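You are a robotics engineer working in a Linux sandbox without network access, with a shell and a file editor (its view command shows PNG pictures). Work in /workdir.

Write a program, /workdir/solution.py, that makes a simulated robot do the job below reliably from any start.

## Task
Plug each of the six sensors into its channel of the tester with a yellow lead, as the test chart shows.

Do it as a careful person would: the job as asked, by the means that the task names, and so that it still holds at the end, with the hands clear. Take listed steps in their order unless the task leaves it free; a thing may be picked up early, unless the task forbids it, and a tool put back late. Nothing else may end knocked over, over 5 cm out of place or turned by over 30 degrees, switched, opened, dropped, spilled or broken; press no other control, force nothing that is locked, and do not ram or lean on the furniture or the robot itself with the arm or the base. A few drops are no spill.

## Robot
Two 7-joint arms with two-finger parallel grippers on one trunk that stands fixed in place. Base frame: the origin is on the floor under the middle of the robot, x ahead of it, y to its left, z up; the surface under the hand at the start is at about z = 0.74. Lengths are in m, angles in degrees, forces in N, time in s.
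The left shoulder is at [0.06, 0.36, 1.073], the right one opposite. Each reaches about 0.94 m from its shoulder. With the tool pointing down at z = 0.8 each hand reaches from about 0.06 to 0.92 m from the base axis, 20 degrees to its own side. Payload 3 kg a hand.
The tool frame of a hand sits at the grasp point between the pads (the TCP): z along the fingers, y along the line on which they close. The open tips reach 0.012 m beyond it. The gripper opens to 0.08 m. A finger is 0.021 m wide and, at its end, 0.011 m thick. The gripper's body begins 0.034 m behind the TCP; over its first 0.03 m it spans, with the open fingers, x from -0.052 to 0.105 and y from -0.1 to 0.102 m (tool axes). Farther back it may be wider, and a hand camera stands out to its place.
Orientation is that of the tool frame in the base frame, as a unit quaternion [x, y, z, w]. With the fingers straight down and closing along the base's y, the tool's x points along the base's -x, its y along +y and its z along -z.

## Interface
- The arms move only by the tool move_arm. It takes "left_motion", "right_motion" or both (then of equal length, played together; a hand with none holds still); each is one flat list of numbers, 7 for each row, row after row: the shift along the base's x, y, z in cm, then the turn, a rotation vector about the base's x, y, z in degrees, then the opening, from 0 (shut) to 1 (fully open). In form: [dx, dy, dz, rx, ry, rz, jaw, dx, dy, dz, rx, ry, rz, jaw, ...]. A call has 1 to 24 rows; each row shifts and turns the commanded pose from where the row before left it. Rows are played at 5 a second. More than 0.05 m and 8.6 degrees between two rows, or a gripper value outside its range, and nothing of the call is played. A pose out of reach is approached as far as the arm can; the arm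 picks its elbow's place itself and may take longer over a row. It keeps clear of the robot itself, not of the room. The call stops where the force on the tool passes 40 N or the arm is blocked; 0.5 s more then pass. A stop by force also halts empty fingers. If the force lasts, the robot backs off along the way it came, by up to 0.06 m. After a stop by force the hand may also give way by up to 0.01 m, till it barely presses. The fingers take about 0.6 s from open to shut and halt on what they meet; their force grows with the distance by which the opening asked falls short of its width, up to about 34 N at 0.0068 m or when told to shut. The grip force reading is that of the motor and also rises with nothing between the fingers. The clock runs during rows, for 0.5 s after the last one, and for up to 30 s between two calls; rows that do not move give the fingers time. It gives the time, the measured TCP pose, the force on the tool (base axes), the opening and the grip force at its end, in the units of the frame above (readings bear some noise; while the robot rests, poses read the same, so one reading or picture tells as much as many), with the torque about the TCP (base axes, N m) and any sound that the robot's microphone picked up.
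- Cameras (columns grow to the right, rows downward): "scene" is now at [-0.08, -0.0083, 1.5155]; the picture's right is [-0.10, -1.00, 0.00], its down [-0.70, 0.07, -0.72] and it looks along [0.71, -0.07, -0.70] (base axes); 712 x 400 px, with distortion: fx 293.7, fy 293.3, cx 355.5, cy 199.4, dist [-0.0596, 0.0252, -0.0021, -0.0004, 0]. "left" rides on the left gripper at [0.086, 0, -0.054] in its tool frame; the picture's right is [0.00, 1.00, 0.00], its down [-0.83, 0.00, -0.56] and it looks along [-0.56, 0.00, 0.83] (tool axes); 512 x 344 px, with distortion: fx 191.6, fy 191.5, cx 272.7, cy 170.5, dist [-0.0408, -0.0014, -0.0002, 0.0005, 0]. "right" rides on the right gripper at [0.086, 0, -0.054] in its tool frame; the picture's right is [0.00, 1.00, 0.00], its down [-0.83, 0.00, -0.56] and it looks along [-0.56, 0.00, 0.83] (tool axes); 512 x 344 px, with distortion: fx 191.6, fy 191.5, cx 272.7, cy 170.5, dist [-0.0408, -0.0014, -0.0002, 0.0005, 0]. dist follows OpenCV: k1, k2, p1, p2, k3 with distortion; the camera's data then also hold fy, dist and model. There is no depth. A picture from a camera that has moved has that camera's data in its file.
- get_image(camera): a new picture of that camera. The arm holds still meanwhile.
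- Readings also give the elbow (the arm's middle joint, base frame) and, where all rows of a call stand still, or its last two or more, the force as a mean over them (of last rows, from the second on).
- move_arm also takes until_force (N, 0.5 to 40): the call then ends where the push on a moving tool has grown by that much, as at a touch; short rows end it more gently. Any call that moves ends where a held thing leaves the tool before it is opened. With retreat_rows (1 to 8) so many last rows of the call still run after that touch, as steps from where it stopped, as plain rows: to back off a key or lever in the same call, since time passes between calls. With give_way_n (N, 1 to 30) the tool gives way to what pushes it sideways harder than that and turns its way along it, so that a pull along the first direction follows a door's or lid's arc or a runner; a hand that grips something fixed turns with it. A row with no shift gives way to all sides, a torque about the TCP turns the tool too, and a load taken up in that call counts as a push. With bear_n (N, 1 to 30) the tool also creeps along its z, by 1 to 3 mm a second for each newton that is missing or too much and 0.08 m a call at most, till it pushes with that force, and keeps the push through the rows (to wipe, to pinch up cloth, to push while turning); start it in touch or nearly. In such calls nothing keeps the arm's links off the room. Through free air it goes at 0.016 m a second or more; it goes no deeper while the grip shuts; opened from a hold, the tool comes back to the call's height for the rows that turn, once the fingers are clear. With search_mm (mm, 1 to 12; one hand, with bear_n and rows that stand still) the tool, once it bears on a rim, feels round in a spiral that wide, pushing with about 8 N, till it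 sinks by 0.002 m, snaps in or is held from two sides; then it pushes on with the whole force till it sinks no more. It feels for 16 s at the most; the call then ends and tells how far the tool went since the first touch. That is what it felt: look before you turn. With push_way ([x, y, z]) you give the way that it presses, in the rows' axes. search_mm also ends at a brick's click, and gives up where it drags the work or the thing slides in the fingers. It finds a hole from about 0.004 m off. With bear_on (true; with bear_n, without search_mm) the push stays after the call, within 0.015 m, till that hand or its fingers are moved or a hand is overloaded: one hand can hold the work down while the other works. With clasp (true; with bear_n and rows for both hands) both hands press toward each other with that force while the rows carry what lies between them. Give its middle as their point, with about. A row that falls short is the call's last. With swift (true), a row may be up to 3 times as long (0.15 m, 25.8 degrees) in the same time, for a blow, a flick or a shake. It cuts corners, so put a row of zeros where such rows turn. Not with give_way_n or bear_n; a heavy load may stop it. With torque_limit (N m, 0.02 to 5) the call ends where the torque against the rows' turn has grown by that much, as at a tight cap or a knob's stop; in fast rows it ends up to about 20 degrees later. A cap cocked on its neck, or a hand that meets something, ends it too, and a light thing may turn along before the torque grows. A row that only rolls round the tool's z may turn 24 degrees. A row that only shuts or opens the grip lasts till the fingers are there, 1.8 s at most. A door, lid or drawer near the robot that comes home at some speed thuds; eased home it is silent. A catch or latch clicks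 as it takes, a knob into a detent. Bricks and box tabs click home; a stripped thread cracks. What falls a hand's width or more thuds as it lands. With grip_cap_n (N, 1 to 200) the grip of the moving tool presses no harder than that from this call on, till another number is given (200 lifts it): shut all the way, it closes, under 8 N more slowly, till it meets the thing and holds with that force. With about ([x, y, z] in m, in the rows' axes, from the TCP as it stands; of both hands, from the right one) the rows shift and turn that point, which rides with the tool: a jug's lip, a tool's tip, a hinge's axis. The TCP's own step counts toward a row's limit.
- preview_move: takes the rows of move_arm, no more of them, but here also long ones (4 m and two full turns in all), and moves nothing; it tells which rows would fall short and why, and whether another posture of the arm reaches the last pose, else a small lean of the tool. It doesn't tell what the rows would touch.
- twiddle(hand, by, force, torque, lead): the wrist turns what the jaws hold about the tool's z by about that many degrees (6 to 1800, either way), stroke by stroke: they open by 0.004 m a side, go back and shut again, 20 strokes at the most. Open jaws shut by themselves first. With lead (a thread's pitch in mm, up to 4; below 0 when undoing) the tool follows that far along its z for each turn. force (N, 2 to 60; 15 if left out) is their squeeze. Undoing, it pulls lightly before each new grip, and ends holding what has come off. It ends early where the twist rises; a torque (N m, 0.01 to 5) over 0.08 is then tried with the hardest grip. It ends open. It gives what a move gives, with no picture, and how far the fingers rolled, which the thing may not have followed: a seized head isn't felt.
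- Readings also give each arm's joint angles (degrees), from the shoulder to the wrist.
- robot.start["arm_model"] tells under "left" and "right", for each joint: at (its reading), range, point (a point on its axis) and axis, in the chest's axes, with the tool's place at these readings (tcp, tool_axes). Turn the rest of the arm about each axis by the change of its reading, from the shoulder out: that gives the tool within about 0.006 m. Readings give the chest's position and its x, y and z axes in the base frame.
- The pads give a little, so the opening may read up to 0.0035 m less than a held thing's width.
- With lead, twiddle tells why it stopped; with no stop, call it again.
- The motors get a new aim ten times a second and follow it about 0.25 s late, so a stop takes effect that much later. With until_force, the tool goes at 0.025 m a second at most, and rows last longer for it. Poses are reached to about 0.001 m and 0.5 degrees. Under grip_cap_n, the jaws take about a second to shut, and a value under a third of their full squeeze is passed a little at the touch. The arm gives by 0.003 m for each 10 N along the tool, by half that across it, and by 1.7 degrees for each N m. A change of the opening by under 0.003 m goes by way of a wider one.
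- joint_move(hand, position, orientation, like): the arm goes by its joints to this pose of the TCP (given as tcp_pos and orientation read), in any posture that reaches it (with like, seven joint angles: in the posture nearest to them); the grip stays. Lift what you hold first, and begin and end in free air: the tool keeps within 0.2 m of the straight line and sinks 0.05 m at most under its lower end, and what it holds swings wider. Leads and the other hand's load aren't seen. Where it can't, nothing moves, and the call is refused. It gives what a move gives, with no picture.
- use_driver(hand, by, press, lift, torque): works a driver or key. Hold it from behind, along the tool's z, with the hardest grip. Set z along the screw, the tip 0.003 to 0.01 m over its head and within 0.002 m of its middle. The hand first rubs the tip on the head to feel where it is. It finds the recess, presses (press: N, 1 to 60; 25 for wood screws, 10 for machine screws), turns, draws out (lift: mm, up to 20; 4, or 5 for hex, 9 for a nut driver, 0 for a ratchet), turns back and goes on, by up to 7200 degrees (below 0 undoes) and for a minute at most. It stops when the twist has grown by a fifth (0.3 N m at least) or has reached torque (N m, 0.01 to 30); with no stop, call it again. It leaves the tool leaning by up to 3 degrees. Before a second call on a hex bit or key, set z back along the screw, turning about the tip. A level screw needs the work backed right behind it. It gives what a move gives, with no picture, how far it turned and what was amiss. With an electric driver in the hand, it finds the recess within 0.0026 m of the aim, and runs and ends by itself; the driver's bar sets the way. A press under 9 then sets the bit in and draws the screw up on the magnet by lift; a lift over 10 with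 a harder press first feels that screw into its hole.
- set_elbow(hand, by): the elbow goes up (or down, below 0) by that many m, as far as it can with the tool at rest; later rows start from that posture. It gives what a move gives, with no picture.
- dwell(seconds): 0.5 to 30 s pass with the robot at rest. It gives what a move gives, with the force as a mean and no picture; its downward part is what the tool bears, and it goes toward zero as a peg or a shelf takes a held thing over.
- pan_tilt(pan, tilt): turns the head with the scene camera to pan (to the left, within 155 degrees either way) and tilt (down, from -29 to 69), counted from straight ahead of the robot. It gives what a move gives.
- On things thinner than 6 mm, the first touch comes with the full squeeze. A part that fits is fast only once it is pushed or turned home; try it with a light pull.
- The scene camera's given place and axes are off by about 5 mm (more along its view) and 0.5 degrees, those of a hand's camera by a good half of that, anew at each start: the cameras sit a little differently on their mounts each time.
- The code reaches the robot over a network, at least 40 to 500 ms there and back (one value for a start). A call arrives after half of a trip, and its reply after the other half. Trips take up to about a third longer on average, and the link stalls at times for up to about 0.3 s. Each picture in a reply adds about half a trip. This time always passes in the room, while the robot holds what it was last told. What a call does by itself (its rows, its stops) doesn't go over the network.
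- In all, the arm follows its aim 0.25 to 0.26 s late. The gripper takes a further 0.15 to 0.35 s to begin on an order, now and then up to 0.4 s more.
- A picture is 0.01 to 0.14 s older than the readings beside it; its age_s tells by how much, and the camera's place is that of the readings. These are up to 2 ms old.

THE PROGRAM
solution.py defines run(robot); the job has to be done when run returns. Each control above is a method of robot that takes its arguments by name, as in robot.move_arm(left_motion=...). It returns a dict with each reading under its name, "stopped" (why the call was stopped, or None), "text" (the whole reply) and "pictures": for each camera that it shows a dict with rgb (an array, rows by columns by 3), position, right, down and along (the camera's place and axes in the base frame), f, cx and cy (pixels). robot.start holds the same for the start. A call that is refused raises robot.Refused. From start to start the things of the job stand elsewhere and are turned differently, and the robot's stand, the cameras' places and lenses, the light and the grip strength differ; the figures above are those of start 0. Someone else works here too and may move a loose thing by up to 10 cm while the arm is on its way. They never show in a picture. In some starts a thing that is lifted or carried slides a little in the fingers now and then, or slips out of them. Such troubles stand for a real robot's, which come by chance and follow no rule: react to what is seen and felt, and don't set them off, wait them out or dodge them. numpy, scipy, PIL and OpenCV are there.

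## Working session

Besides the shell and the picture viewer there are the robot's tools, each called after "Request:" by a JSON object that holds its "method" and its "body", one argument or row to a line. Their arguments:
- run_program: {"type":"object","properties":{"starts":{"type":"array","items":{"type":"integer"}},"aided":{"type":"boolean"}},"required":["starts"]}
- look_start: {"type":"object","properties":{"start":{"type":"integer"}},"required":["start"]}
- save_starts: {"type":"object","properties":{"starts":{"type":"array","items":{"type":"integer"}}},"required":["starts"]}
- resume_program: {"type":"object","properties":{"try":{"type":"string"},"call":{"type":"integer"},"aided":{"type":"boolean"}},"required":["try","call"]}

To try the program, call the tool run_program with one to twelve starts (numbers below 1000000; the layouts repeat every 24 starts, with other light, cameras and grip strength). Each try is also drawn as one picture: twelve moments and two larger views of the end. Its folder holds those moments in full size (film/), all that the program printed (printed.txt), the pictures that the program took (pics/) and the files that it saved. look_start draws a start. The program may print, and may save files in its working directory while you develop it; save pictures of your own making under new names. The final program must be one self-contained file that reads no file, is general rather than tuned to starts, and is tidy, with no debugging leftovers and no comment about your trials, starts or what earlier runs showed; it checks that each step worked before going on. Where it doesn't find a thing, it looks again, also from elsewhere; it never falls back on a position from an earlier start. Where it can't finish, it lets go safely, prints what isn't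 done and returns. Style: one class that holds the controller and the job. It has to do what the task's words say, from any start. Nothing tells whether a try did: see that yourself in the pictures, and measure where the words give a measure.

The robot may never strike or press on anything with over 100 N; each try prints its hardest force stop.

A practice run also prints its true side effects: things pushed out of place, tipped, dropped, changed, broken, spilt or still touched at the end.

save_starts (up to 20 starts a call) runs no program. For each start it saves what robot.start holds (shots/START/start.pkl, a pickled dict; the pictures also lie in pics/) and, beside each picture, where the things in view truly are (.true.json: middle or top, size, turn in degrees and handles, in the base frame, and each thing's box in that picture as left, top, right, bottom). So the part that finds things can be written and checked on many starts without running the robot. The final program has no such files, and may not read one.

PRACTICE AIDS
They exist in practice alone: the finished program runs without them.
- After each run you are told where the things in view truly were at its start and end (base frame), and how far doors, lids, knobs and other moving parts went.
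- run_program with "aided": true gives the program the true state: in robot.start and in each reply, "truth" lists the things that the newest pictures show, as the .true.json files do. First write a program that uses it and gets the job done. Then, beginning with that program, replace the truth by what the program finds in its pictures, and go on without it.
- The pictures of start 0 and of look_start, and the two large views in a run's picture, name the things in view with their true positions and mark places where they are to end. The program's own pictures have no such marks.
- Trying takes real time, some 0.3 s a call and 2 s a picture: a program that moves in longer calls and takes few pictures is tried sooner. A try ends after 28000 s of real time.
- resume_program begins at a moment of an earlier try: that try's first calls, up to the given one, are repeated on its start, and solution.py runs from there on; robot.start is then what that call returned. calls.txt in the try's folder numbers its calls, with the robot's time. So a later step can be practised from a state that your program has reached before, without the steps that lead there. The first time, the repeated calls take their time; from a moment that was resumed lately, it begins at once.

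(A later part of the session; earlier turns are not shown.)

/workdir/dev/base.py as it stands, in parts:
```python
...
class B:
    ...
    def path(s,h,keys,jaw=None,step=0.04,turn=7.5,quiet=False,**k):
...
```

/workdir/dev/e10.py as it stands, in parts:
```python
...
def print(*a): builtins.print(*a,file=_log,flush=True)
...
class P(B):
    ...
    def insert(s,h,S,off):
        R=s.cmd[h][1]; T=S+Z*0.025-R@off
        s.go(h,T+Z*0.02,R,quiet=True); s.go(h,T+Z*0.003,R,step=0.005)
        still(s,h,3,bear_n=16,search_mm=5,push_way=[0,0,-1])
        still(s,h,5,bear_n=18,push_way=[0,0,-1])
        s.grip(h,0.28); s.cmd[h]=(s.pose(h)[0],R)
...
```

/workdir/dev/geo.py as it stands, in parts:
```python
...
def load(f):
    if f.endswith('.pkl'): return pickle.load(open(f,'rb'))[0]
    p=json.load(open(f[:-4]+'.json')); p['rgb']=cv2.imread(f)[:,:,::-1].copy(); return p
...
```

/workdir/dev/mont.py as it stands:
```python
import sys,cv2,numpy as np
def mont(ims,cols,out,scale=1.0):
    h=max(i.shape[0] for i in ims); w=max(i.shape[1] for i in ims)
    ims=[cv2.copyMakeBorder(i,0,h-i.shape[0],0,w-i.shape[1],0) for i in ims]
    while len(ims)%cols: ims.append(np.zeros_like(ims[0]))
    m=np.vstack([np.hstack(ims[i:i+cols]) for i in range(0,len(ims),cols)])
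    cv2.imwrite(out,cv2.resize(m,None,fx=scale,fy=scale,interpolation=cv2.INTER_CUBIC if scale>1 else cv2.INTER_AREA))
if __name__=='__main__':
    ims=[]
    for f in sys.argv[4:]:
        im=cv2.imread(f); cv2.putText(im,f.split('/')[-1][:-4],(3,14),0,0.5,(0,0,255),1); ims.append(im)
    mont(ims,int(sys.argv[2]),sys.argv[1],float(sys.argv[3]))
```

```bash
cd /workdir; ls; ls dev; ls runs | tail -40; cat dev/base.py; cat dev/geo.py; cat dev/mq.py
```

```text
MUJOCO_LOG.TXT
dev
pics
runs
shots
solution.py
start0
v
base.py
e1.py
e10.py
e2.py
e3.py
e4.py
e5.py
e6.py
e7.py
e8.py
e9.py
geo.py
k1.py
kin.py
lay.py
mont.py
mp.py
mq.py
r1.py
r2.py
r3.py
rod.py
009_start0
010_start0
011_start0
013_start120
013_start144
013_start24
013_start48
013_start72
013_start96
014_start120
014_start144
014_start24
014_start48
014_start72
014_start96
015_start240
016_start1008
016_start1009
016_start1010
016_start1011
016_start1012
016_start1013
016_start1014
016_start1015
016_start1016
016_start1017
016_start1018
016_start1019
017_start1020
017_start1021
017_start1022
017_start1023
017_start1024
017_start1025
017_start1026
017_start1027
017_start1028
017_start1029
017_start1030
017_start1031
import numpy as np, cv2, time, pickle
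from scipy.spatial.transform import Rotation as Rot
np.set_printoptions(precision=4, suppress=True, linewidth=160)
Z=np.array([0,0,1.])
def unit(v):
    v=np.asarray(v,float); return v/np.linalg.norm(v)
def frame(z,x):
    z=unit(z); x=np.asarray(x,float); x=unit(x-z*(x@z)); return np.column_stack([x,np.cross(z,x),z])
DOWN=frame([0,0,-1],[-1,0,0])
def rz(a): return Rot.from_euler('z',a,degrees=True).as_matrix()
def ry(a): return Rot.from_euler('y',a,degrees=True).as_matrix()
def rx(a): return Rot.from_euler('x',a,degrees=True).as_matrix()
def ori(psi,tilt): return rz(psi-180)@DOWN@ry(tilt)
CAMP=np.array([0.086,0,-0.054]); CAMR=np.column_stack([[0,1,0],[-0.8268,0,-0.5625],[-0.5625,0,0.8268]])
def look(pos,target,down):
    a=unit(np.asarray(target,float)-pos); d=np.asarray(down,float); d=unit(d-a*(a@d))
    R=np.column_stack([np.cross(d,a),d,a])@CAMR.T
    return np.asarray(pos)-R@CAMP,R
class B:
    def __init__(s,robot):
        s.r=robot; s.last=robot.start; s.jaw={h:(0 if robot.start[h+'_finger_force']>3 else min(1,robot.start[h+'_gripper_width']/0.08)) for h in('left','right')}
        s.cmd={h:s.pose(h) for h in s.jaw}
    def pose(s,h):
        return np.array(s.last[h+'_tcp_pos']),Rot.from_quat(s.last[h+'_orientation']).as_matrix()
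    def path(s,h,keys,jaw=None,step=0.04,turn=7.5,quiet=False,**k):
        p0,R0=s.cmd[h]; rows=[]
        if jaw is not None: s.jaw[h]=jaw
        for p,R in keys:
            if R is None: R=R0
            p=np.asarray(p,float); d=p-p0; w=Rot.from_matrix(R@R0.T).as_rotvec(degrees=True)
            n=int(max(1,np.ceil(np.linalg.norm(d)/step),np.ceil(np.linalg.norm(w)/turn)))
            rows+=[[*(d*100/n),*(w/n),s.jaw[h]]]*n; p0,R0=p,R
        s.play(h,rows,**k)
        q,Q=s.pose(h); s.cmd[h]=(p,R)
        if s.last['stopped'] or np.linalg.norm(q-p)>0.006 or k: s.cmd[h]=(q,Q)
        if not quiet: print(h[0],'t',s.last['time'],'at',q,'err',np.round((q-p)*1000,1),'rot',np.round(Rot.from_matrix(Q@R.T).as_rotvec(degrees=True),1),'F',s.last[h+'_force'],'M',s.last[h+'_ft_torque'],'w',s.last[h+'_gripper_width'],*(('J',np.round(s.last[h+'_joint angles']).astype(int)) if len(rows)>8 else ()))
        return s.last
    def go(s,h,p,R=None,*a,**k): return s.path(h,[(p,R)],*a,**k)
    def play(s,h,rows,**k):
        for i in range(0,len(rows),24):
            s.last=s.r.move_arm(**{h+'_motion':[float(x) for r in rows[i:i+24] for x in r]},**k)
            ex=[l for l in s.last['text'].split('\n') if not l.startswith(('left_','right_','time','chest','head','left joints','right joints','stops so far'))]
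            if ex: print('  >>',ex)
            if s.last['stopped']: break
        return s.last
    def grip(s,h,jaw,**k):
        s.jaw[h]=jaw; s.play(h,[[0]*6+[jaw]]*2,**k)
        print('grip',s.last[h+'_gripper_width'],s.last[h+'_finger_force'],s.last[h+'_force'])
    def pic(s,c,name):
        r=s.r.get_image(camera=c); p=r['pictures'][c]
        pickle.dump((p,{k:v for k,v in s.last.items() if k!='pictures'}),open(name+'.pkl','wb'))
        return p
def sweep(p0,p1,a0,a1,n=12):
    return [(np.array(p0)+(np.array(p1)-p0)*s,ori(*(np.array(a0)+(np.array(a1)-a0)*s))) for s in np.linspace(0,1,n+1)[1:]]
def still(b,h,n,**k):
    b.play(h,[[0]*6+[b.jaw[h]]]*n,**k); b.cmd[h]=b.pose(h); l=b.last
    print('still',k,'t',l['time'],b.cmd[h][0],l[h+'_force'],l[h+'_ft_torque'])
def path2(b,keys,step=0.04,turn=7.5):
    hs=list(keys); cur={h:b.cmd[h] for h in hs}; rows={h:[] for h in hs}
    for ks in zip(*keys.values()):
        D={h:(np.asarray(k[0])-cur[h][0],Rot.from_matrix(k[1]@cur[h][1].T).as_rotvec(degrees=True)) for h,k in zip(hs,ks)}
        n=int(max(1,*[np.ceil(np.linalg.norm(d)/step) for d,w in D.values()],*[np.ceil(np.linalg.norm(w)/turn) for d,w in D.values()]))
        for h,k in zip(hs,ks):
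            rows[h]+=[[*(D[h][0]*100/n),*(D[h][1]/n),b.jaw[h]]]*n; cur[h]=(np.asarray(k[0]),k[1])
    for i in range(0,len(rows[hs[0]]),24):
        b.last=b.r.move_arm(**{h+'_motion':[float(x) for r in rows[h][i:i+24] for x in r] for h in hs})
        ex=[l for l in b.last['text'].split('\n') if not l.startswith(('left_','right_','time','chest','head','left joints','right joints','stops so'))]
        if ex: print('  >>',ex)
        if b.last['stopped']: break
    for h in hs:
        q,Q=b.pose(h); b.cmd[h]=cur[h] if np.linalg.norm(q-cur[h][0])<0.006 and not b.last['stopped'] else (q,Q)
        print(h[0],'t',b.last['time'],q,'err',np.round((q-cur[h][0])*1000,1),'rot',np.round(Rot.from_matrix(Q@cur[h][1].T).magnitude()*57.3,1),'J',np.round(b.last[h+'_joint angles']).astype(int),b.last[h+'_gripper_width'])
import numpy as np, cv2, pickle, json
np.set_printoptions(precision=4, suppress=True, linewidth=160)
def load(f):
    if f.endswith('.pkl'): return pickle.load(open(f,'rb'))[0]
    p=json.load(open(f[:-4]+'.json')); p['rgb']=cv2.imread(f)[:,:,::-1].copy(); return p
def K(p): return np.array([[p['f'],0,p['cx']],[0,p['fy'],p['cy']],[0,0,1.]])
def axes(p): return np.array([p['right'],p['down'],p['along']],float)
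def rays(p,uv):
    uv=np.asarray(uv,float).reshape(-1,1,2)
    n=cv2.undistortPointsIter(uv,K(p),np.array(p['dist'],float),None,None,(3,30,1e-9)).reshape(-1,2)
    d=np.c_[n,np.ones(len(n))]@axes(p); return d/np.linalg.norm(d,axis=1)[:,None]
def proj(p,X):
    X=np.asarray(X,float); c=(X-np.array(p['position']))@axes(p).T
    x,y=c[...,0]/c[...,2],c[...,1]/c[...,2]; k1,k2,p1,p2,k3=p['dist']; r=x*x+y*y; g=1+k1*r+k2*r*r+k3*r**3
    return np.stack([p['f']*(x*g+2*p1*x*y+p2*(r+2*x*x))+p['cx'],p['fy']*(y*g+p1*(r+2*y*y)+2*p2*x*y)+p['cy']],-1)
def plane(p,uv,z):
    d=rays(p,uv); o=np.array(p['position']); return o+d*((z-o[2])/d[:,2])[:,None]
def tri(obs):
    A=np.zeros((3,3));b=np.zeros(3)
    for p,uv in obs:
        d=rays(p,uv)[0]; M=np.eye(3)-np.outer(d,d); A+=M; b+=M@np.array(p['position'])
    X=np.linalg.solve(A,b); return X,[np.round(proj(p,X)-uv,1) for p,uv in obs]
def ortho(p,x0,x1,y0,y1,z,res):
    xs=np.arange(x1,x0,-res); ys=np.arange(y1,y0,-res); X,Y=np.meshgrid(xs,ys,indexing='ij')
    uv=proj(p,np.stack([X,Y,np.full_like(X,z)],-1)).astype(np.float32)
    return cv2.remap(p['rgb'],uv[...,0],uv[...,1],cv2.INTER_CUBIC)
import sys,pickle,cv2,glob
sys.path.insert(0,'dev')
from mont import mont
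ims=[]
for r in sys.argv[1].split(','):
  d=glob.glob('runs/%s'%r)[0]
  for n in sys.argv[4:]:
    im=pickle.load(open(f'{d}/{n}.pkl','rb'))[0]['rgb'][:,:,::-1].copy(); cv2.putText(im,r+' '+n,(3,14),0,0.5,(0,0,255),1); ims.append(im)
mont(ims,int(sys.argv[2]),'v/a.png',float(sys.argv[3]))
```

```bash
cd /workdir; cat dev/e9.py; echo ------; cat dev/e10.py; ls runs/016_start1008 runs/016_start1008/pics
```

```text
SG={'right':1,'left':-1}
class P(B):
    def __init__(s,r):
        super().__init__(r); s.ang={h:(-180,0) for h in SG}
    def keys(s,h,p,ang,n=12):
        a0=s.ang[h]; s.ang[h]=ang; g=SG[h]
        if np.allclose(a0,ang): return sweep(s.cmd[h][0],p,(g*a0[0],a0[1]),(g*ang[0],ang[1]),n)
        return sweep(s.cmd[h][0],p,(g*a0[0],a0[1]),(g*ang[0],ang[1]),n)
    def mv(s,**kw):
        n=max(int(np.ceil(max(np.linalg.norm(np.subtract(a,s.ang[h]))/7.5,np.linalg.norm(p-s.cmd[h][0])/0.04,1))) for h,(p,a) in kw.items())
        path2(s,{h:s.keys(h,np.array(p),a,n) for h,(p,a) in kw.items()},step=0.045,turn=8.4)
    def truth(s,c,name):
        r=s.r.get_image(camera=c); pickle.dump((r['pictures'][c],{k:v for k,v in s.last.items() if k!='pictures'},r.get('truth')),open(name+'.pkl','wb'))
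        return r['truth']
    def insert(s,h,S,off):
        R=s.cmd[h][1]; T=S+Z*0.025-R@off
        s.go(h,T+Z*0.003,R,step=0.008)
        still(s,h,3,bear_n=16,search_mm=5,push_way=[0,0,-1])
        still(s,h,5,bear_n=18,push_way=[0,0,-1])
        s.grip(h,0.28); s.cmd[h]=(s.pose(h)[0],R)
def near(t,p):
    t=[x for x in t if x['name']=='test plug']
    return min(t,key=lambda x:np.linalg.norm(np.array(x['centre'])-p))
def run(robot):
    b=P(robot)
    var={341.3:(0,-90),291.2:(1,-90),332.6:(0,-180),324.7:(1,-180),350.3:(1,-270),255.4:(1,-270)}[robot.start['pictures']['scene']['f']]
    print('VARIANT',var); far,pg=var
    PICK={'left':[(((0.576,0.197),(0.623,0.188)),78),(((0.705,0.205),(0.748,0.218)),107),(((0.813,0.21),)*2,90)],'right':[(((0.569,-0.205),(0.615,-0.22)),-108),(((0.721,-0.233),(0.769,-0.235)),-91.5),(((0.822,-0.245),)*2,-106)]}
    home={h:np.array([0.55,-g*0.35,1.1]) for h,g in SG.items()}
    jobs=[('right',5,3,0),('left',0,2,0),('right',2,4,1),('left',3,1,1),('right',4,5,2),('left',1,0,2)]
    for k,(T,si,ci,pi) in enumerate(jobs):
        S='left' if T=='right' else 'right'; g=SG[T]
        c,psi=PICK[T][pi]; c=np.r_[c[far],0.7465]
        b.mv(**{T:(c+Z*0.22,(g*psi,0)),S:(home[S],(-90,20))})
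        c=np.array(near(b.truth(T,f'{k}a'),c)['centre']); c[2]=0.7465
        p=-rz(psi)@[1,0,0]; G=c+Z*0.0105-p*0.008; b.jaw[T]=0.4
        b.mv(**{T:(G+Z*0.03,(g*psi,-31))}); R=b.cmd[T][1]
        b.go(T,G,R,step=0.008); b.grip(T,0)
        offT=R.T@(c-b.pose(T)[0]); offT[1]=0
        b.mv(**{T:(G+Z*0.2+[0,-g*0.05,0],(g*psi,-20))})
        H=np.array([0.66,-g*0.29,1.31]); b.jaw[S]=0.6
        b.mv(**{T:(H,(max(pg,-180),0))})
        H,tg={-90:([0.66,-g*0.18,1.31],0),-180:([0.68,-g*0.235,1.31],0),-270:([0.66,-g*0.29,1.28],59)}[pg]
        b.mv(**{T:(np.array(H),(pg,tg)),S:(np.array([0.53,-g*0.2,0.98]),(0,66))})
        robot.dwell(seconds=4)
        t=near(b.truth(S,f'{k}b'),np.array([0.66,-g*0.24,0.94])); print(t); c=np.array(t['centre'])
        a=np.clip((t['yaw']+45)%90-45,-35,35)*SG[S]; d=rz(a*SG[S])[:,0]
        b.mv(**{S:(c+Z*0.003-d*0.055,(a,66))}); t=near(b.truth(S,f'{k}c'),c); print(t); c=np.array(t['centre']); G=c+Z*0.003-d*0.005; R=b.cmd[S][1]
        b.go(S,G,R,step=0.01); b.grip(S,0)
        t=near(b.truth(S,f'{k}e'),c); print(t); offS=R.T@(np.array(t['centre'])-b.pose(S)[0]); offS[1]=0
        SS=np.array([0.650,0.090-0.048*si,0.801]); CC=np.array([0.780,0.090-0.048*ci,0.801])
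        b.mv(**{T:(np.array([0.66,-g*0.25,1.27]),(min(pg,-180),tg)),S:(np.array([0.60,-g*0.22,0.96]),(0,66))})
        b.mv(**{T:(np.array([0.66,-g*0.29,1.25]),(-270,59))})
        b.mv(**{T:(np.array([0.74,-g*0.27,1.22]),(-270,59)),S:(np.array([0.60,-g*0.22,1.02]),(0,66))})
        b.mv(**{T:(CC+[0,-g*0.04,0.27],(-270,59)),S:(SS+[-0.04,0,0.2],(0,66))})
        b.mv(**{T:(CC+[0,-g*0.04,0.18],(-270,59)),S:(SS+[-0.06,0,0.06],(0,66))}); b.truth(S,f'{k}g')
        R=b.cmd[S][1]; E=SS+Z*0.029-R@offS
        b.path(S,[(E-[0.05,0,0],R),(E+[0.012,0,0],R),(E,R)],step=0.012)
        b.insert(S,SS,offS)
        b.mv(**{S:(b.cmd[S][0]+[-0.06,0,0.01],(0,66))})
        b.mv(**{T:(CC+[0,-g*0.0,0.06],(-270,59))})
        b.insert(T,CC,offT)
        b.mv(**{T:(b.cmd[T][0]+[0,-g*0.06,0.02],(-270,59)),S:(b.cmd[S][0]+[-0.04,0,0.05],(0,66))})
        b.mv(**{T:(np.array([0.74,-g*0.3,0.95]),(-270,59)),S:(np.array([0.58,-0.03,1.0]),(0,60))}); b.truth(S,f'{k}i'); b.truth(T,f'{k}h')
        b.mv(**{T:(home[T],(-180,0)),S:(home[S],(-90,20))})
------
import builtins
_log=open("log.txt","w")
def print(*a): builtins.print(*a,file=_log,flush=True)
SG={'right':1,'left':-1}
class P(B):
    def __init__(s,r):
        super().__init__(r); s.ang={h:(-180,0) for h in SG}
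    def keys(s,h,p,ang,n=12):
        a0=s.ang[h]; s.ang[h]=ang; g=SG[h]
        if np.allclose(a0,ang): return sweep(s.cmd[h][0],p,(g*a0[0],a0[1]),(g*ang[0],ang[1]),n)
        return sweep(s.cmd[h][0],p,(g*a0[0],a0[1]),(g*ang[0],ang[1]),n)
    def mv(s,**kw):
        n=max(int(np.ceil(max(np.linalg.norm(np.subtract(a,s.ang[h]))/7.5,np.linalg.norm(p-s.cmd[h][0])/0.04,1))) for h,(p,a) in kw.items())
        path2(s,{h:s.keys(h,np.array(p),a,n) for h,(p,a) in kw.items()},step=0.045,turn=8.4)
    def truth(s,c,name):
        r=s.r.get_image(camera=c); pickle.dump((r['pictures'][c],{k:v for k,v in s.last.items() if k!='pictures'},r.get('truth')),open(name+'.pkl','wb'))
        return r['truth']
    def insert(s,h,S,off):
        R=s.cmd[h][1]; T=S+Z*0.025-R@off
        s.go(h,T+Z*0.02,R,quiet=True); s.go(h,T+Z*0.003,R,step=0.005)
        still(s,h,3,bear_n=16,search_mm=5,push_way=[0,0,-1])
        still(s,h,5,bear_n=18,push_way=[0,0,-1])
        s.grip(h,0.28); s.cmd[h]=(s.pose(h)[0],R)
def near(t,p):
    t=[x for x in t if x['name']=='test plug']
    return min(t,key=lambda x:np.linalg.norm(np.array(x['centre'])-p))
def run(robot):
    b=P(robot)
    def both(p,a,name,hs=SG):
        b.mv(**{h:(np.array([p[0],-0.03-SG[h]*p[1],p[2]]),a) for h in hs})
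        for h in hs: b.truth(h,name+h[0])
    b.mv(**{h:(np.array([0.55,-g*0.3,1.1]),(-180,0)) for h,g in SG.items()})
    b.mv(**{h:(np.array([0.72,-0.03-g*0.33,1.0]),(-260,45)) for h,g in SG.items()})
    both((0.72,0.26,0.95),(-270,59),'side')
    b.mv(**{h:(np.array([0.65,-g*0.3,1.05]),(-180,0)) for h,g in SG.items()})
    both((0.72,0.22,1.0),(-90,14),'top')
    b.mv(**{h:(np.array([0.55,-g*0.33,1.08]),(-60,30)) for h,g in SG.items()}); b.truth('scene','scene')
    both((0.56,0.17,1.02),(0,50),'far')
    both((0.58,0.125,0.9),(0,66),'front')
    both((0.76,0.125,0.98),(0,88),'chart')
runs/016_start1008:
calls.txt
chartl.pkl
chartr.pkl
farl.pkl
farr.pkl
film
film.png
frontl.pkl
frontr.pkl
log.txt
pics
printed.txt
scene.pkl
sidel.pkl
sider.pkl
solution.py
topl.pkl
topr.pkl

runs/016_start1008/pics:
000_left.json
000_left.png
000_right.json
000_right.png
000_scene.json
000_scene.png
005_right.json
005_right.png
006_left.json
006_left.png
010_right.json
010_right.png
011_left.json
011_left.png
013_scene.json
013_scene.png
015_right.json
015_right.png
016_left.json
016_left.png
018_right.json
018_right.png
019_left.json
019_left.png
022_right.json
022_right.png
023_left.json
023_left.png
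```

```bash
cd /workdir; python3 dev/mq.py 016_start1008 3 1.2 sidel sider topl topr farl farr frontl frontr chartl chartr; cat dev/mont.py; python3 - <<'E'
import pickle
p,l,t=pickle.load(open('runs/016_start1008/topl.pkl','rb'))
print({k:v for k,v in p.items() if k!='rgb'})
print(l)
for x in t: print(x)
E
```

```text
import sys,cv2,numpy as np
def mont(ims,cols,out,scale=1.0):
    h=max(i.shape[0] for i in ims); w=max(i.shape[1] for i in ims)
    ims=[cv2.copyMakeBorder(i,0,h-i.shape[0],0,w-i.shape[1],0) for i in ims]
    while len(ims)%cols: ims.append(np.zeros_like(ims[0]))
    m=np.vstack([np.hstack(ims[i:i+cols]) for i in range(0,len(ims),cols)])
    cv2.imwrite(out,cv2.resize(m,None,fx=scale,fy=scale,interpolation=cv2.INTER_CUBIC if scale>1 else cv2.INTER_AREA))
if __name__=='__main__':
    ims=[]
    for f in sys.argv[4:]:
        im=cv2.imread(f); cv2.putText(im,f.split('/')[-1][:-4],(3,14),0,0.5,(0,0,255),1); ims.append(im)
    mont(ims,int(sys.argv[2]),sys.argv[1],float(sys.argv[3]))
{'position': array([0.7207, 0.2617, 1.0748]), 'right': array([ 1.0e+00, -2.9e-03, -5.0e-04]), 'down': array([-0.0026, -0.9384,  0.3454]), 'along': array([-0.0014, -0.3454, -0.9384]), 'f': 191.6, 'cx': 272.7, 'cy': 170.5, 'fy': 191.5, 'dist': array([-0.0408, -0.0014, -0.0002,  0.0005,  0.    ]), 'model': 'radial', 'age_s': 0.023}
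{'stopped': None, 'text': "time: 12.7\nleft_tcp_pos: [0.7208, 0.1904, 1.0015]\nleft_orientation: [0.704, 0.7, 0.086, -0.086]\nleft_force: [0.3, -0.5, 0.0]\nleft_ft_torque: [0.03, 0.0, 0.01]\nleft_gripper_width: 0.0801\nleft_finger_force: 0.1\nleft_joint angles: [8.3, 30.2, 11.9, 86.3, -20.5, 70.0, -63.3]\nleft_elbow: [0.2839, 0.3127, 1.3037]\nright_tcp_pos: [0.7203, -0.2513, 1.0002]\nright_orientation: [0.703, -0.701, 0.085, 0.085]\nright_force: [0.3, 0.1, -0.2]\nright_ft_torque: [0.02, -0.02, 0.05]\nright_gripper_width: 0.0801\nright_finger_force: 0.1\nright_joint angles: [4.8, 26.8, 9.5, 91.8, -19.4, 66.2, -68.1]\nright_elbow: [0.2734, -0.3292, 1.3216]\nleft joints allow a turn about the tool's z of: [150.0, -190.0]\nright joints allow a turn about the tool's z of: [220.0, -150.0]\nchest position: [-0.0001, 0.0001, 1.0731]\nchest axes: [[1.0, 0.0, 0.0], [0.0, 1.0, 0.0], [0.0, 0.0, 1.0]]\nhead pan, tilt: [3.5, 46.1]", 'time': 12.7, 'left_tcp_pos': [0.7208, 0.1904, 1.0015], 'left_orientation': [0.704, 0.7, 0.086, -0.086], 'left_force': [0.3, -0.5, 0.0], 'left_ft_torque': [0.03, 0.0, 0.01], 'left_gripper_width': 0.0801, 'left_finger_force': 0.1, 'left_joint angles': [8.3, 30.2, 11.9, 86.3, -20.5, 70.0, -63.3], 'left_elbow': [0.2839, 0.3127, 1.3037], 'right_tcp_pos': [0.7203, -0.2513, 1.0002], 'right_orientation': [0.703, -0.701, 0.085, 0.085], 'right_force': [0.3, 0.1, -0.2], 'right_ft_torque': [0.02, -0.02, 0.05], 'right_gripper_width': 0.0801, 'right_finger_force': 0.1, 'right_joint angles': [4.8, 26.8, 9.5, 91.8, -19.4, 66.2, -68.1], 'right_elbow': [0.2734, -0.3292, 1.3216], "left joints allow a turn about the tool's z of": [150.0, -190.0], "right joints allow a turn about the tool's z of": [220.0, -150.0], 'chest position': [-0.0001, 0.0001, 1.0731], 'chest axes': [[1.0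, 0.0, 0.0], [0.0, 1.0, 0.0], [0.0, 0.0, 1.0]], 'head pan, tilt': [3.5, 46.1], 'truth': [{'name': 'test lead', 'centre': [0.631, 0.305, 0.745], 'corners': [[0.628, 0.386, 0.745], [0.584, 0.218, 0.747], [0.631, 0.209, 0.747], [0.663, 0.376, 0.747]], 'top_z': 0.747}, {'name': 'test plug', 'centre': [0.576, 0.197, 0.747], 'size': [0.014, 0.014, 0.05], 'yaw': -12.0, 'tilt': 90, 'foot_top_z': [0.74, 0.753]}, {'name': 'test plug', 'centre': [0.623, 0.188, 0.747], 'size': [0.014, 0.014, 0.05], 'yaw': 3.0, 'tilt': 90, 'foot_top_z': [0.74, 0.753]}, {'name': 'test lead', 'centre': [0.691, 0.323, 0.743], 'corners': [[0.677, 0.401, 0.742], [0.645, 0.392, 0.742], [0.701, 0.227, 0.747], [0.741, 0.24, 0.747]], 'top_z': 0.747}, {'name': 'test plug', 'centre': [0.705, 0.205, 0.747], 'size': [0.014, 0.014, 0.05], 'yaw': 115.0, 'tilt': 90, 'foot_top_z': [0.74, 0.753]}, {'name': 'test plug', 'centre': [0.748, 0.218, 0.747], 'size': [0.014, 0.014, 0.05], 'yaw': 81.0, 'tilt': 90, 'foot_top_z': [0.74, 0.753]}, {'name': 'test lead', 'centre': [0.838, 0.327, 0.743], 'corners': [[0.852, 0.406, 0.742], [0.819, 0.406, 0.742], [0.813, 0.232, 0.747], [0.861, 0.232, 0.747]], 'top_z': 0.747}, {'name': 'test plug', 'centre': [0.813, 0.21, 0.747], 'size': [0.014, 0.014, 0.05], 'yaw': 96.0, 'tilt': 90, 'foot_top_z': [0.74, 0.753]}, {'name': 'test plug', 'centre': [0.861, 0.209, 0.747], 'size': [0.014, 0.014, 0.05], 'yaw': 76.0, 'tilt': 90, 'foot_top_z': [0.74, 0.753]}, {'name': 'test lead', 'centre': [0.556, -0.323, 0.743], 'corners': [[0.562, -0.226, 0.747], [0.518, -0.39, 0.742], [0.549, -0.403, 0.742], [0.608, -0.241, 0.747]], 'top_z': 0.747}, {'name': 'test plug', 'centre': [0.569, -0.205, 0.747], 'size': [0.014, 0.014, 0.05], 'yaw': -56.0, 'tilt': 90, 'foot_top_z': [0.74, 0.753]}, {'name': 'test plug',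 'centre': [0.615, -0.22, 0.747], 'size': [0.014, 0.014, 0.05], 'yaw': -95.0, 'tilt': 90, 'foot_top_z': [0.74, 0.753]}, {'name': 'test lead', 'centre': [0.739, -0.351, 0.743], 'corners': [[0.72, -0.256, 0.747], [0.72, -0.425, 0.742], [0.753, -0.43, 0.742], [0.768, -0.258, 0.747]], 'top_z': 0.747}, {'name': 'test plug', 'centre': [0.721, -0.233, 0.747], 'size': [0.014, 0.014, 0.05], 'yaw': -87.0, 'tilt': 90, 'foot_top_z': [0.74, 0.753]}, {'name': 'test plug', 'centre': [0.769, -0.235, 0.747], 'size': [0.014, 0.014, 0.05], 'yaw': -106.0, 'tilt': 90, 'foot_top_z': [0.74, 0.753]}, {'name': 'test lead', 'centre': [0.818, -0.364, 0.743], 'corners': [[0.822, -0.266, 0.747], [0.782, -0.431, 0.742], [0.813, -0.444, 0.742], [0.868, -0.28, 0.747]], 'top_z': 0.747}]}
{'name': 'test lead', 'centre': [0.631, 0.305, 0.745], 'corners': [[0.628, 0.386, 0.745], [0.584, 0.218, 0.747], [0.631, 0.209, 0.747], [0.663, 0.376, 0.747]], 'top_z': 0.747}
{'name': 'test plug', 'centre': [0.576, 0.197, 0.747], 'size': [0.014, 0.014, 0.05], 'yaw': -12.0, 'tilt': 90, 'foot_top_z': [0.74, 0.753]}
{'name': 'test plug', 'centre': [0.623, 0.188, 0.747], 'size': [0.014, 0.014, 0.05], 'yaw': 3.0, 'tilt': 90, 'foot_top_z': [0.74, 0.753]}
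{'name': 'test lead', 'centre': [0.691, 0.323, 0.743], 'corners': [[0.677, 0.401, 0.742], [0.645, 0.392, 0.742], [0.701, 0.227, 0.747], [0.741, 0.24, 0.747]], 'top_z': 0.747}
{'name': 'test plug', 'centre': [0.705, 0.205, 0.747], 'size': [0.014, 0.014, 0.05], 'yaw': 115.0, 'tilt': 90, 'foot_top_z': [0.74, 0.753]}
{'name': 'test plug', 'centre': [0.748, 0.218, 0.747], 'size': [0.014, 0.014, 0.05], 'yaw': 81.0, 'tilt': 90, 'foot_top_z': [0.74, 0.753]}
{'name': 'test lead', 'centre': [0.838, 0.327, 0.743], 'corners': [[0.852, 0.406, 0.742], [0.819, 0.406, 0.742], [0.813, 0.232, 0.747], [0.861, 0.232, 0.747]], 'top_z': 0.747}
{'name': 'test plug', 'centre': [0.813, 0.21, 0.747], 'size': [0.014, 0.014, 0.05], 'yaw': 96.0, 'tilt': 90, 'foot_top_z': [0.74, 0.753]}
{'name': 'test plug', 'centre': [0.861, 0.209, 0.747], 'size': [0.014, 0.014, 0.05], 'yaw': 76.0, 'tilt': 90, 'foot_top_z': [0.74, 0.753]}
{'name': 'test lead', 'centre': [0.556, -0.323, 0.743], 'corners': [[0.562, -0.226, 0.747], [0.518, -0.39, 0.742], [0.549, -0.403, 0.742], [0.608, -0.241, 0.747]], 'top_z': 0.747}
{'name': 'test plug', 'centre': [0.569, -0.205, 0.747], 'size': [0.014, 0.014, 0.05], 'yaw': -56.0, 'tilt': 90, 'foot_top_z': [0.74, 0.753]}
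{'name': 'test plug', 'centre': [0.615, -0.22, 0.747], 'size': [0.014, 0.014, 0.05], 'yaw': -95.0, 'tilt': 90, 'foot_top_z': [0.74, 0.753]}
{'name': 'test lead', 'centre': [0.739, -0.351, 0.743], 'corners': [[0.72, -0.256, 0.747], [0.72, -0.425, 0.742], [0.753, -0.43, 0.742], [0.768, -0.258, 0.747]], 'top_z': 0.747}
{'name': 'test plug', 'centre': [0.721, -0.233, 0.747], 'size': [0.014, 0.014, 0.05], 'yaw': -87.0, 'tilt': 90, 'foot_top_z': [0.74, 0.753]}
{'name': 'test plug', 'centre': [0.769, -0.235, 0.747], 'size': [0.014, 0.014, 0.05], 'yaw': -106.0, 'tilt': 90, 'foot_top_z': [0.74, 0.753]}
{'name': 'test lead', 'centre': [0.818, -0.364, 0.743], 'corners': [[0.822, -0.266, 0.747], [0.782, -0.431, 0.742], [0.813, -0.444, 0.742], [0.868, -0.28, 0.747]], 'top_z': 0.747}
```

View /workdir/v/a.png

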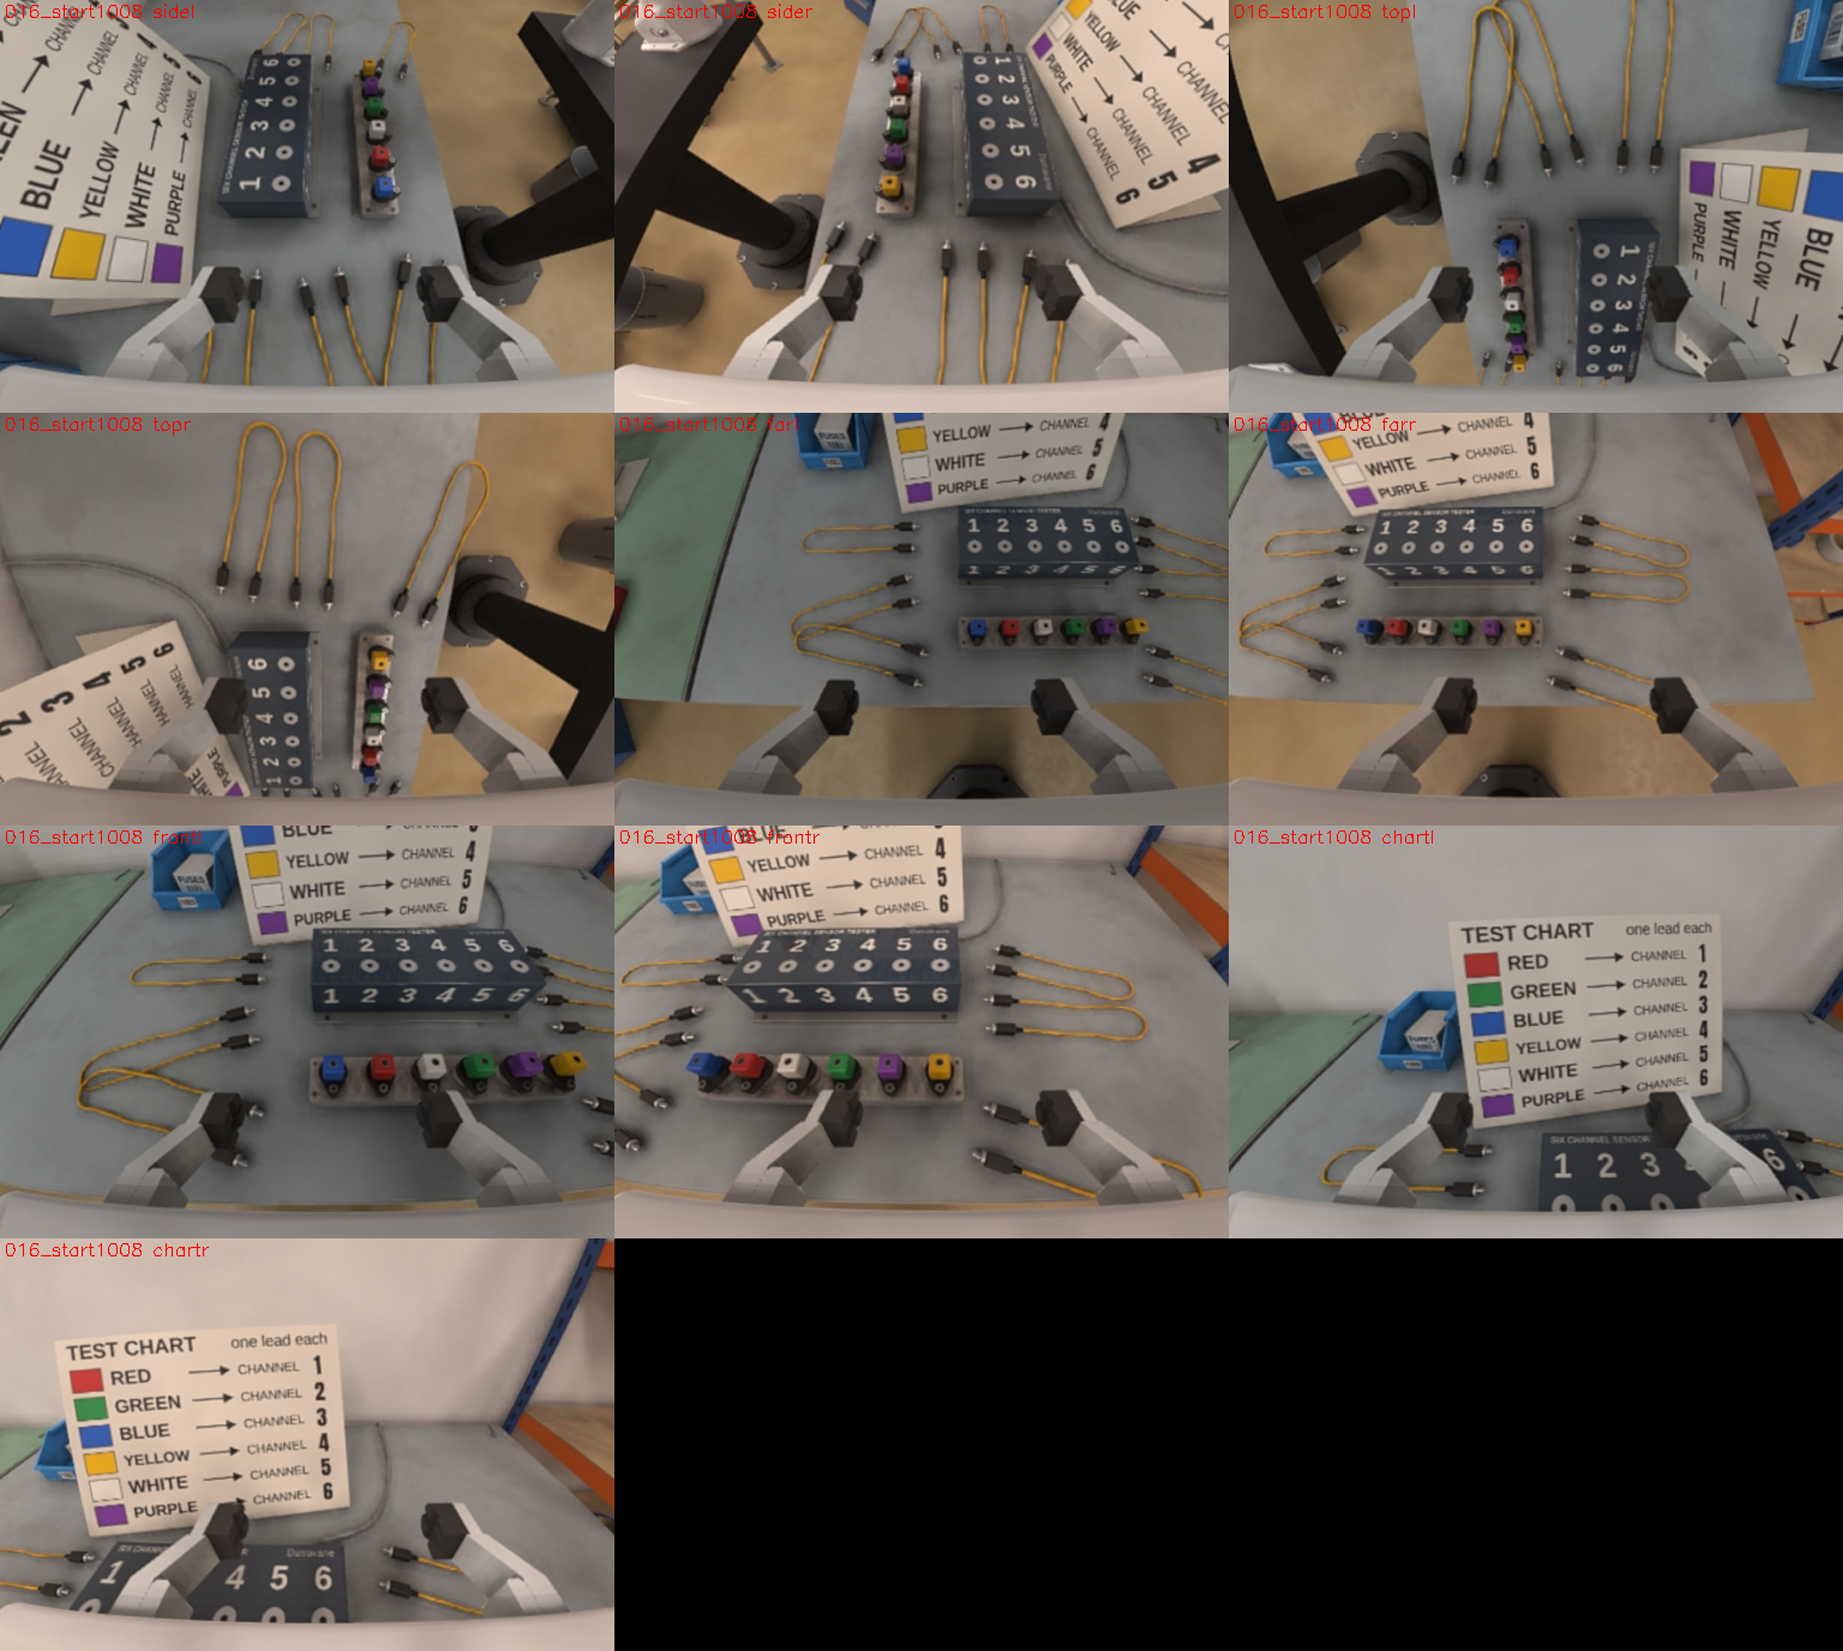

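```bash
cd /workdir; python3 - <<'E'
import sys,glob,pickle,cv2
sys.path.insert(0,'dev')
from mont import mont
ims=[]
for d in sorted(glob.glob('runs/01[67]_*')):
    im=pickle.load(open(d+'/farl.pkl','rb'))[0]['rgb'][:260,:,::-1].copy(); cv2.putText(im,d[-4:],(3,14),0,0.5,(0,0,255),1); ims.append(im)
mont(ims,4,'v/a.png',0.95)
E
```

```text
(no output)
```

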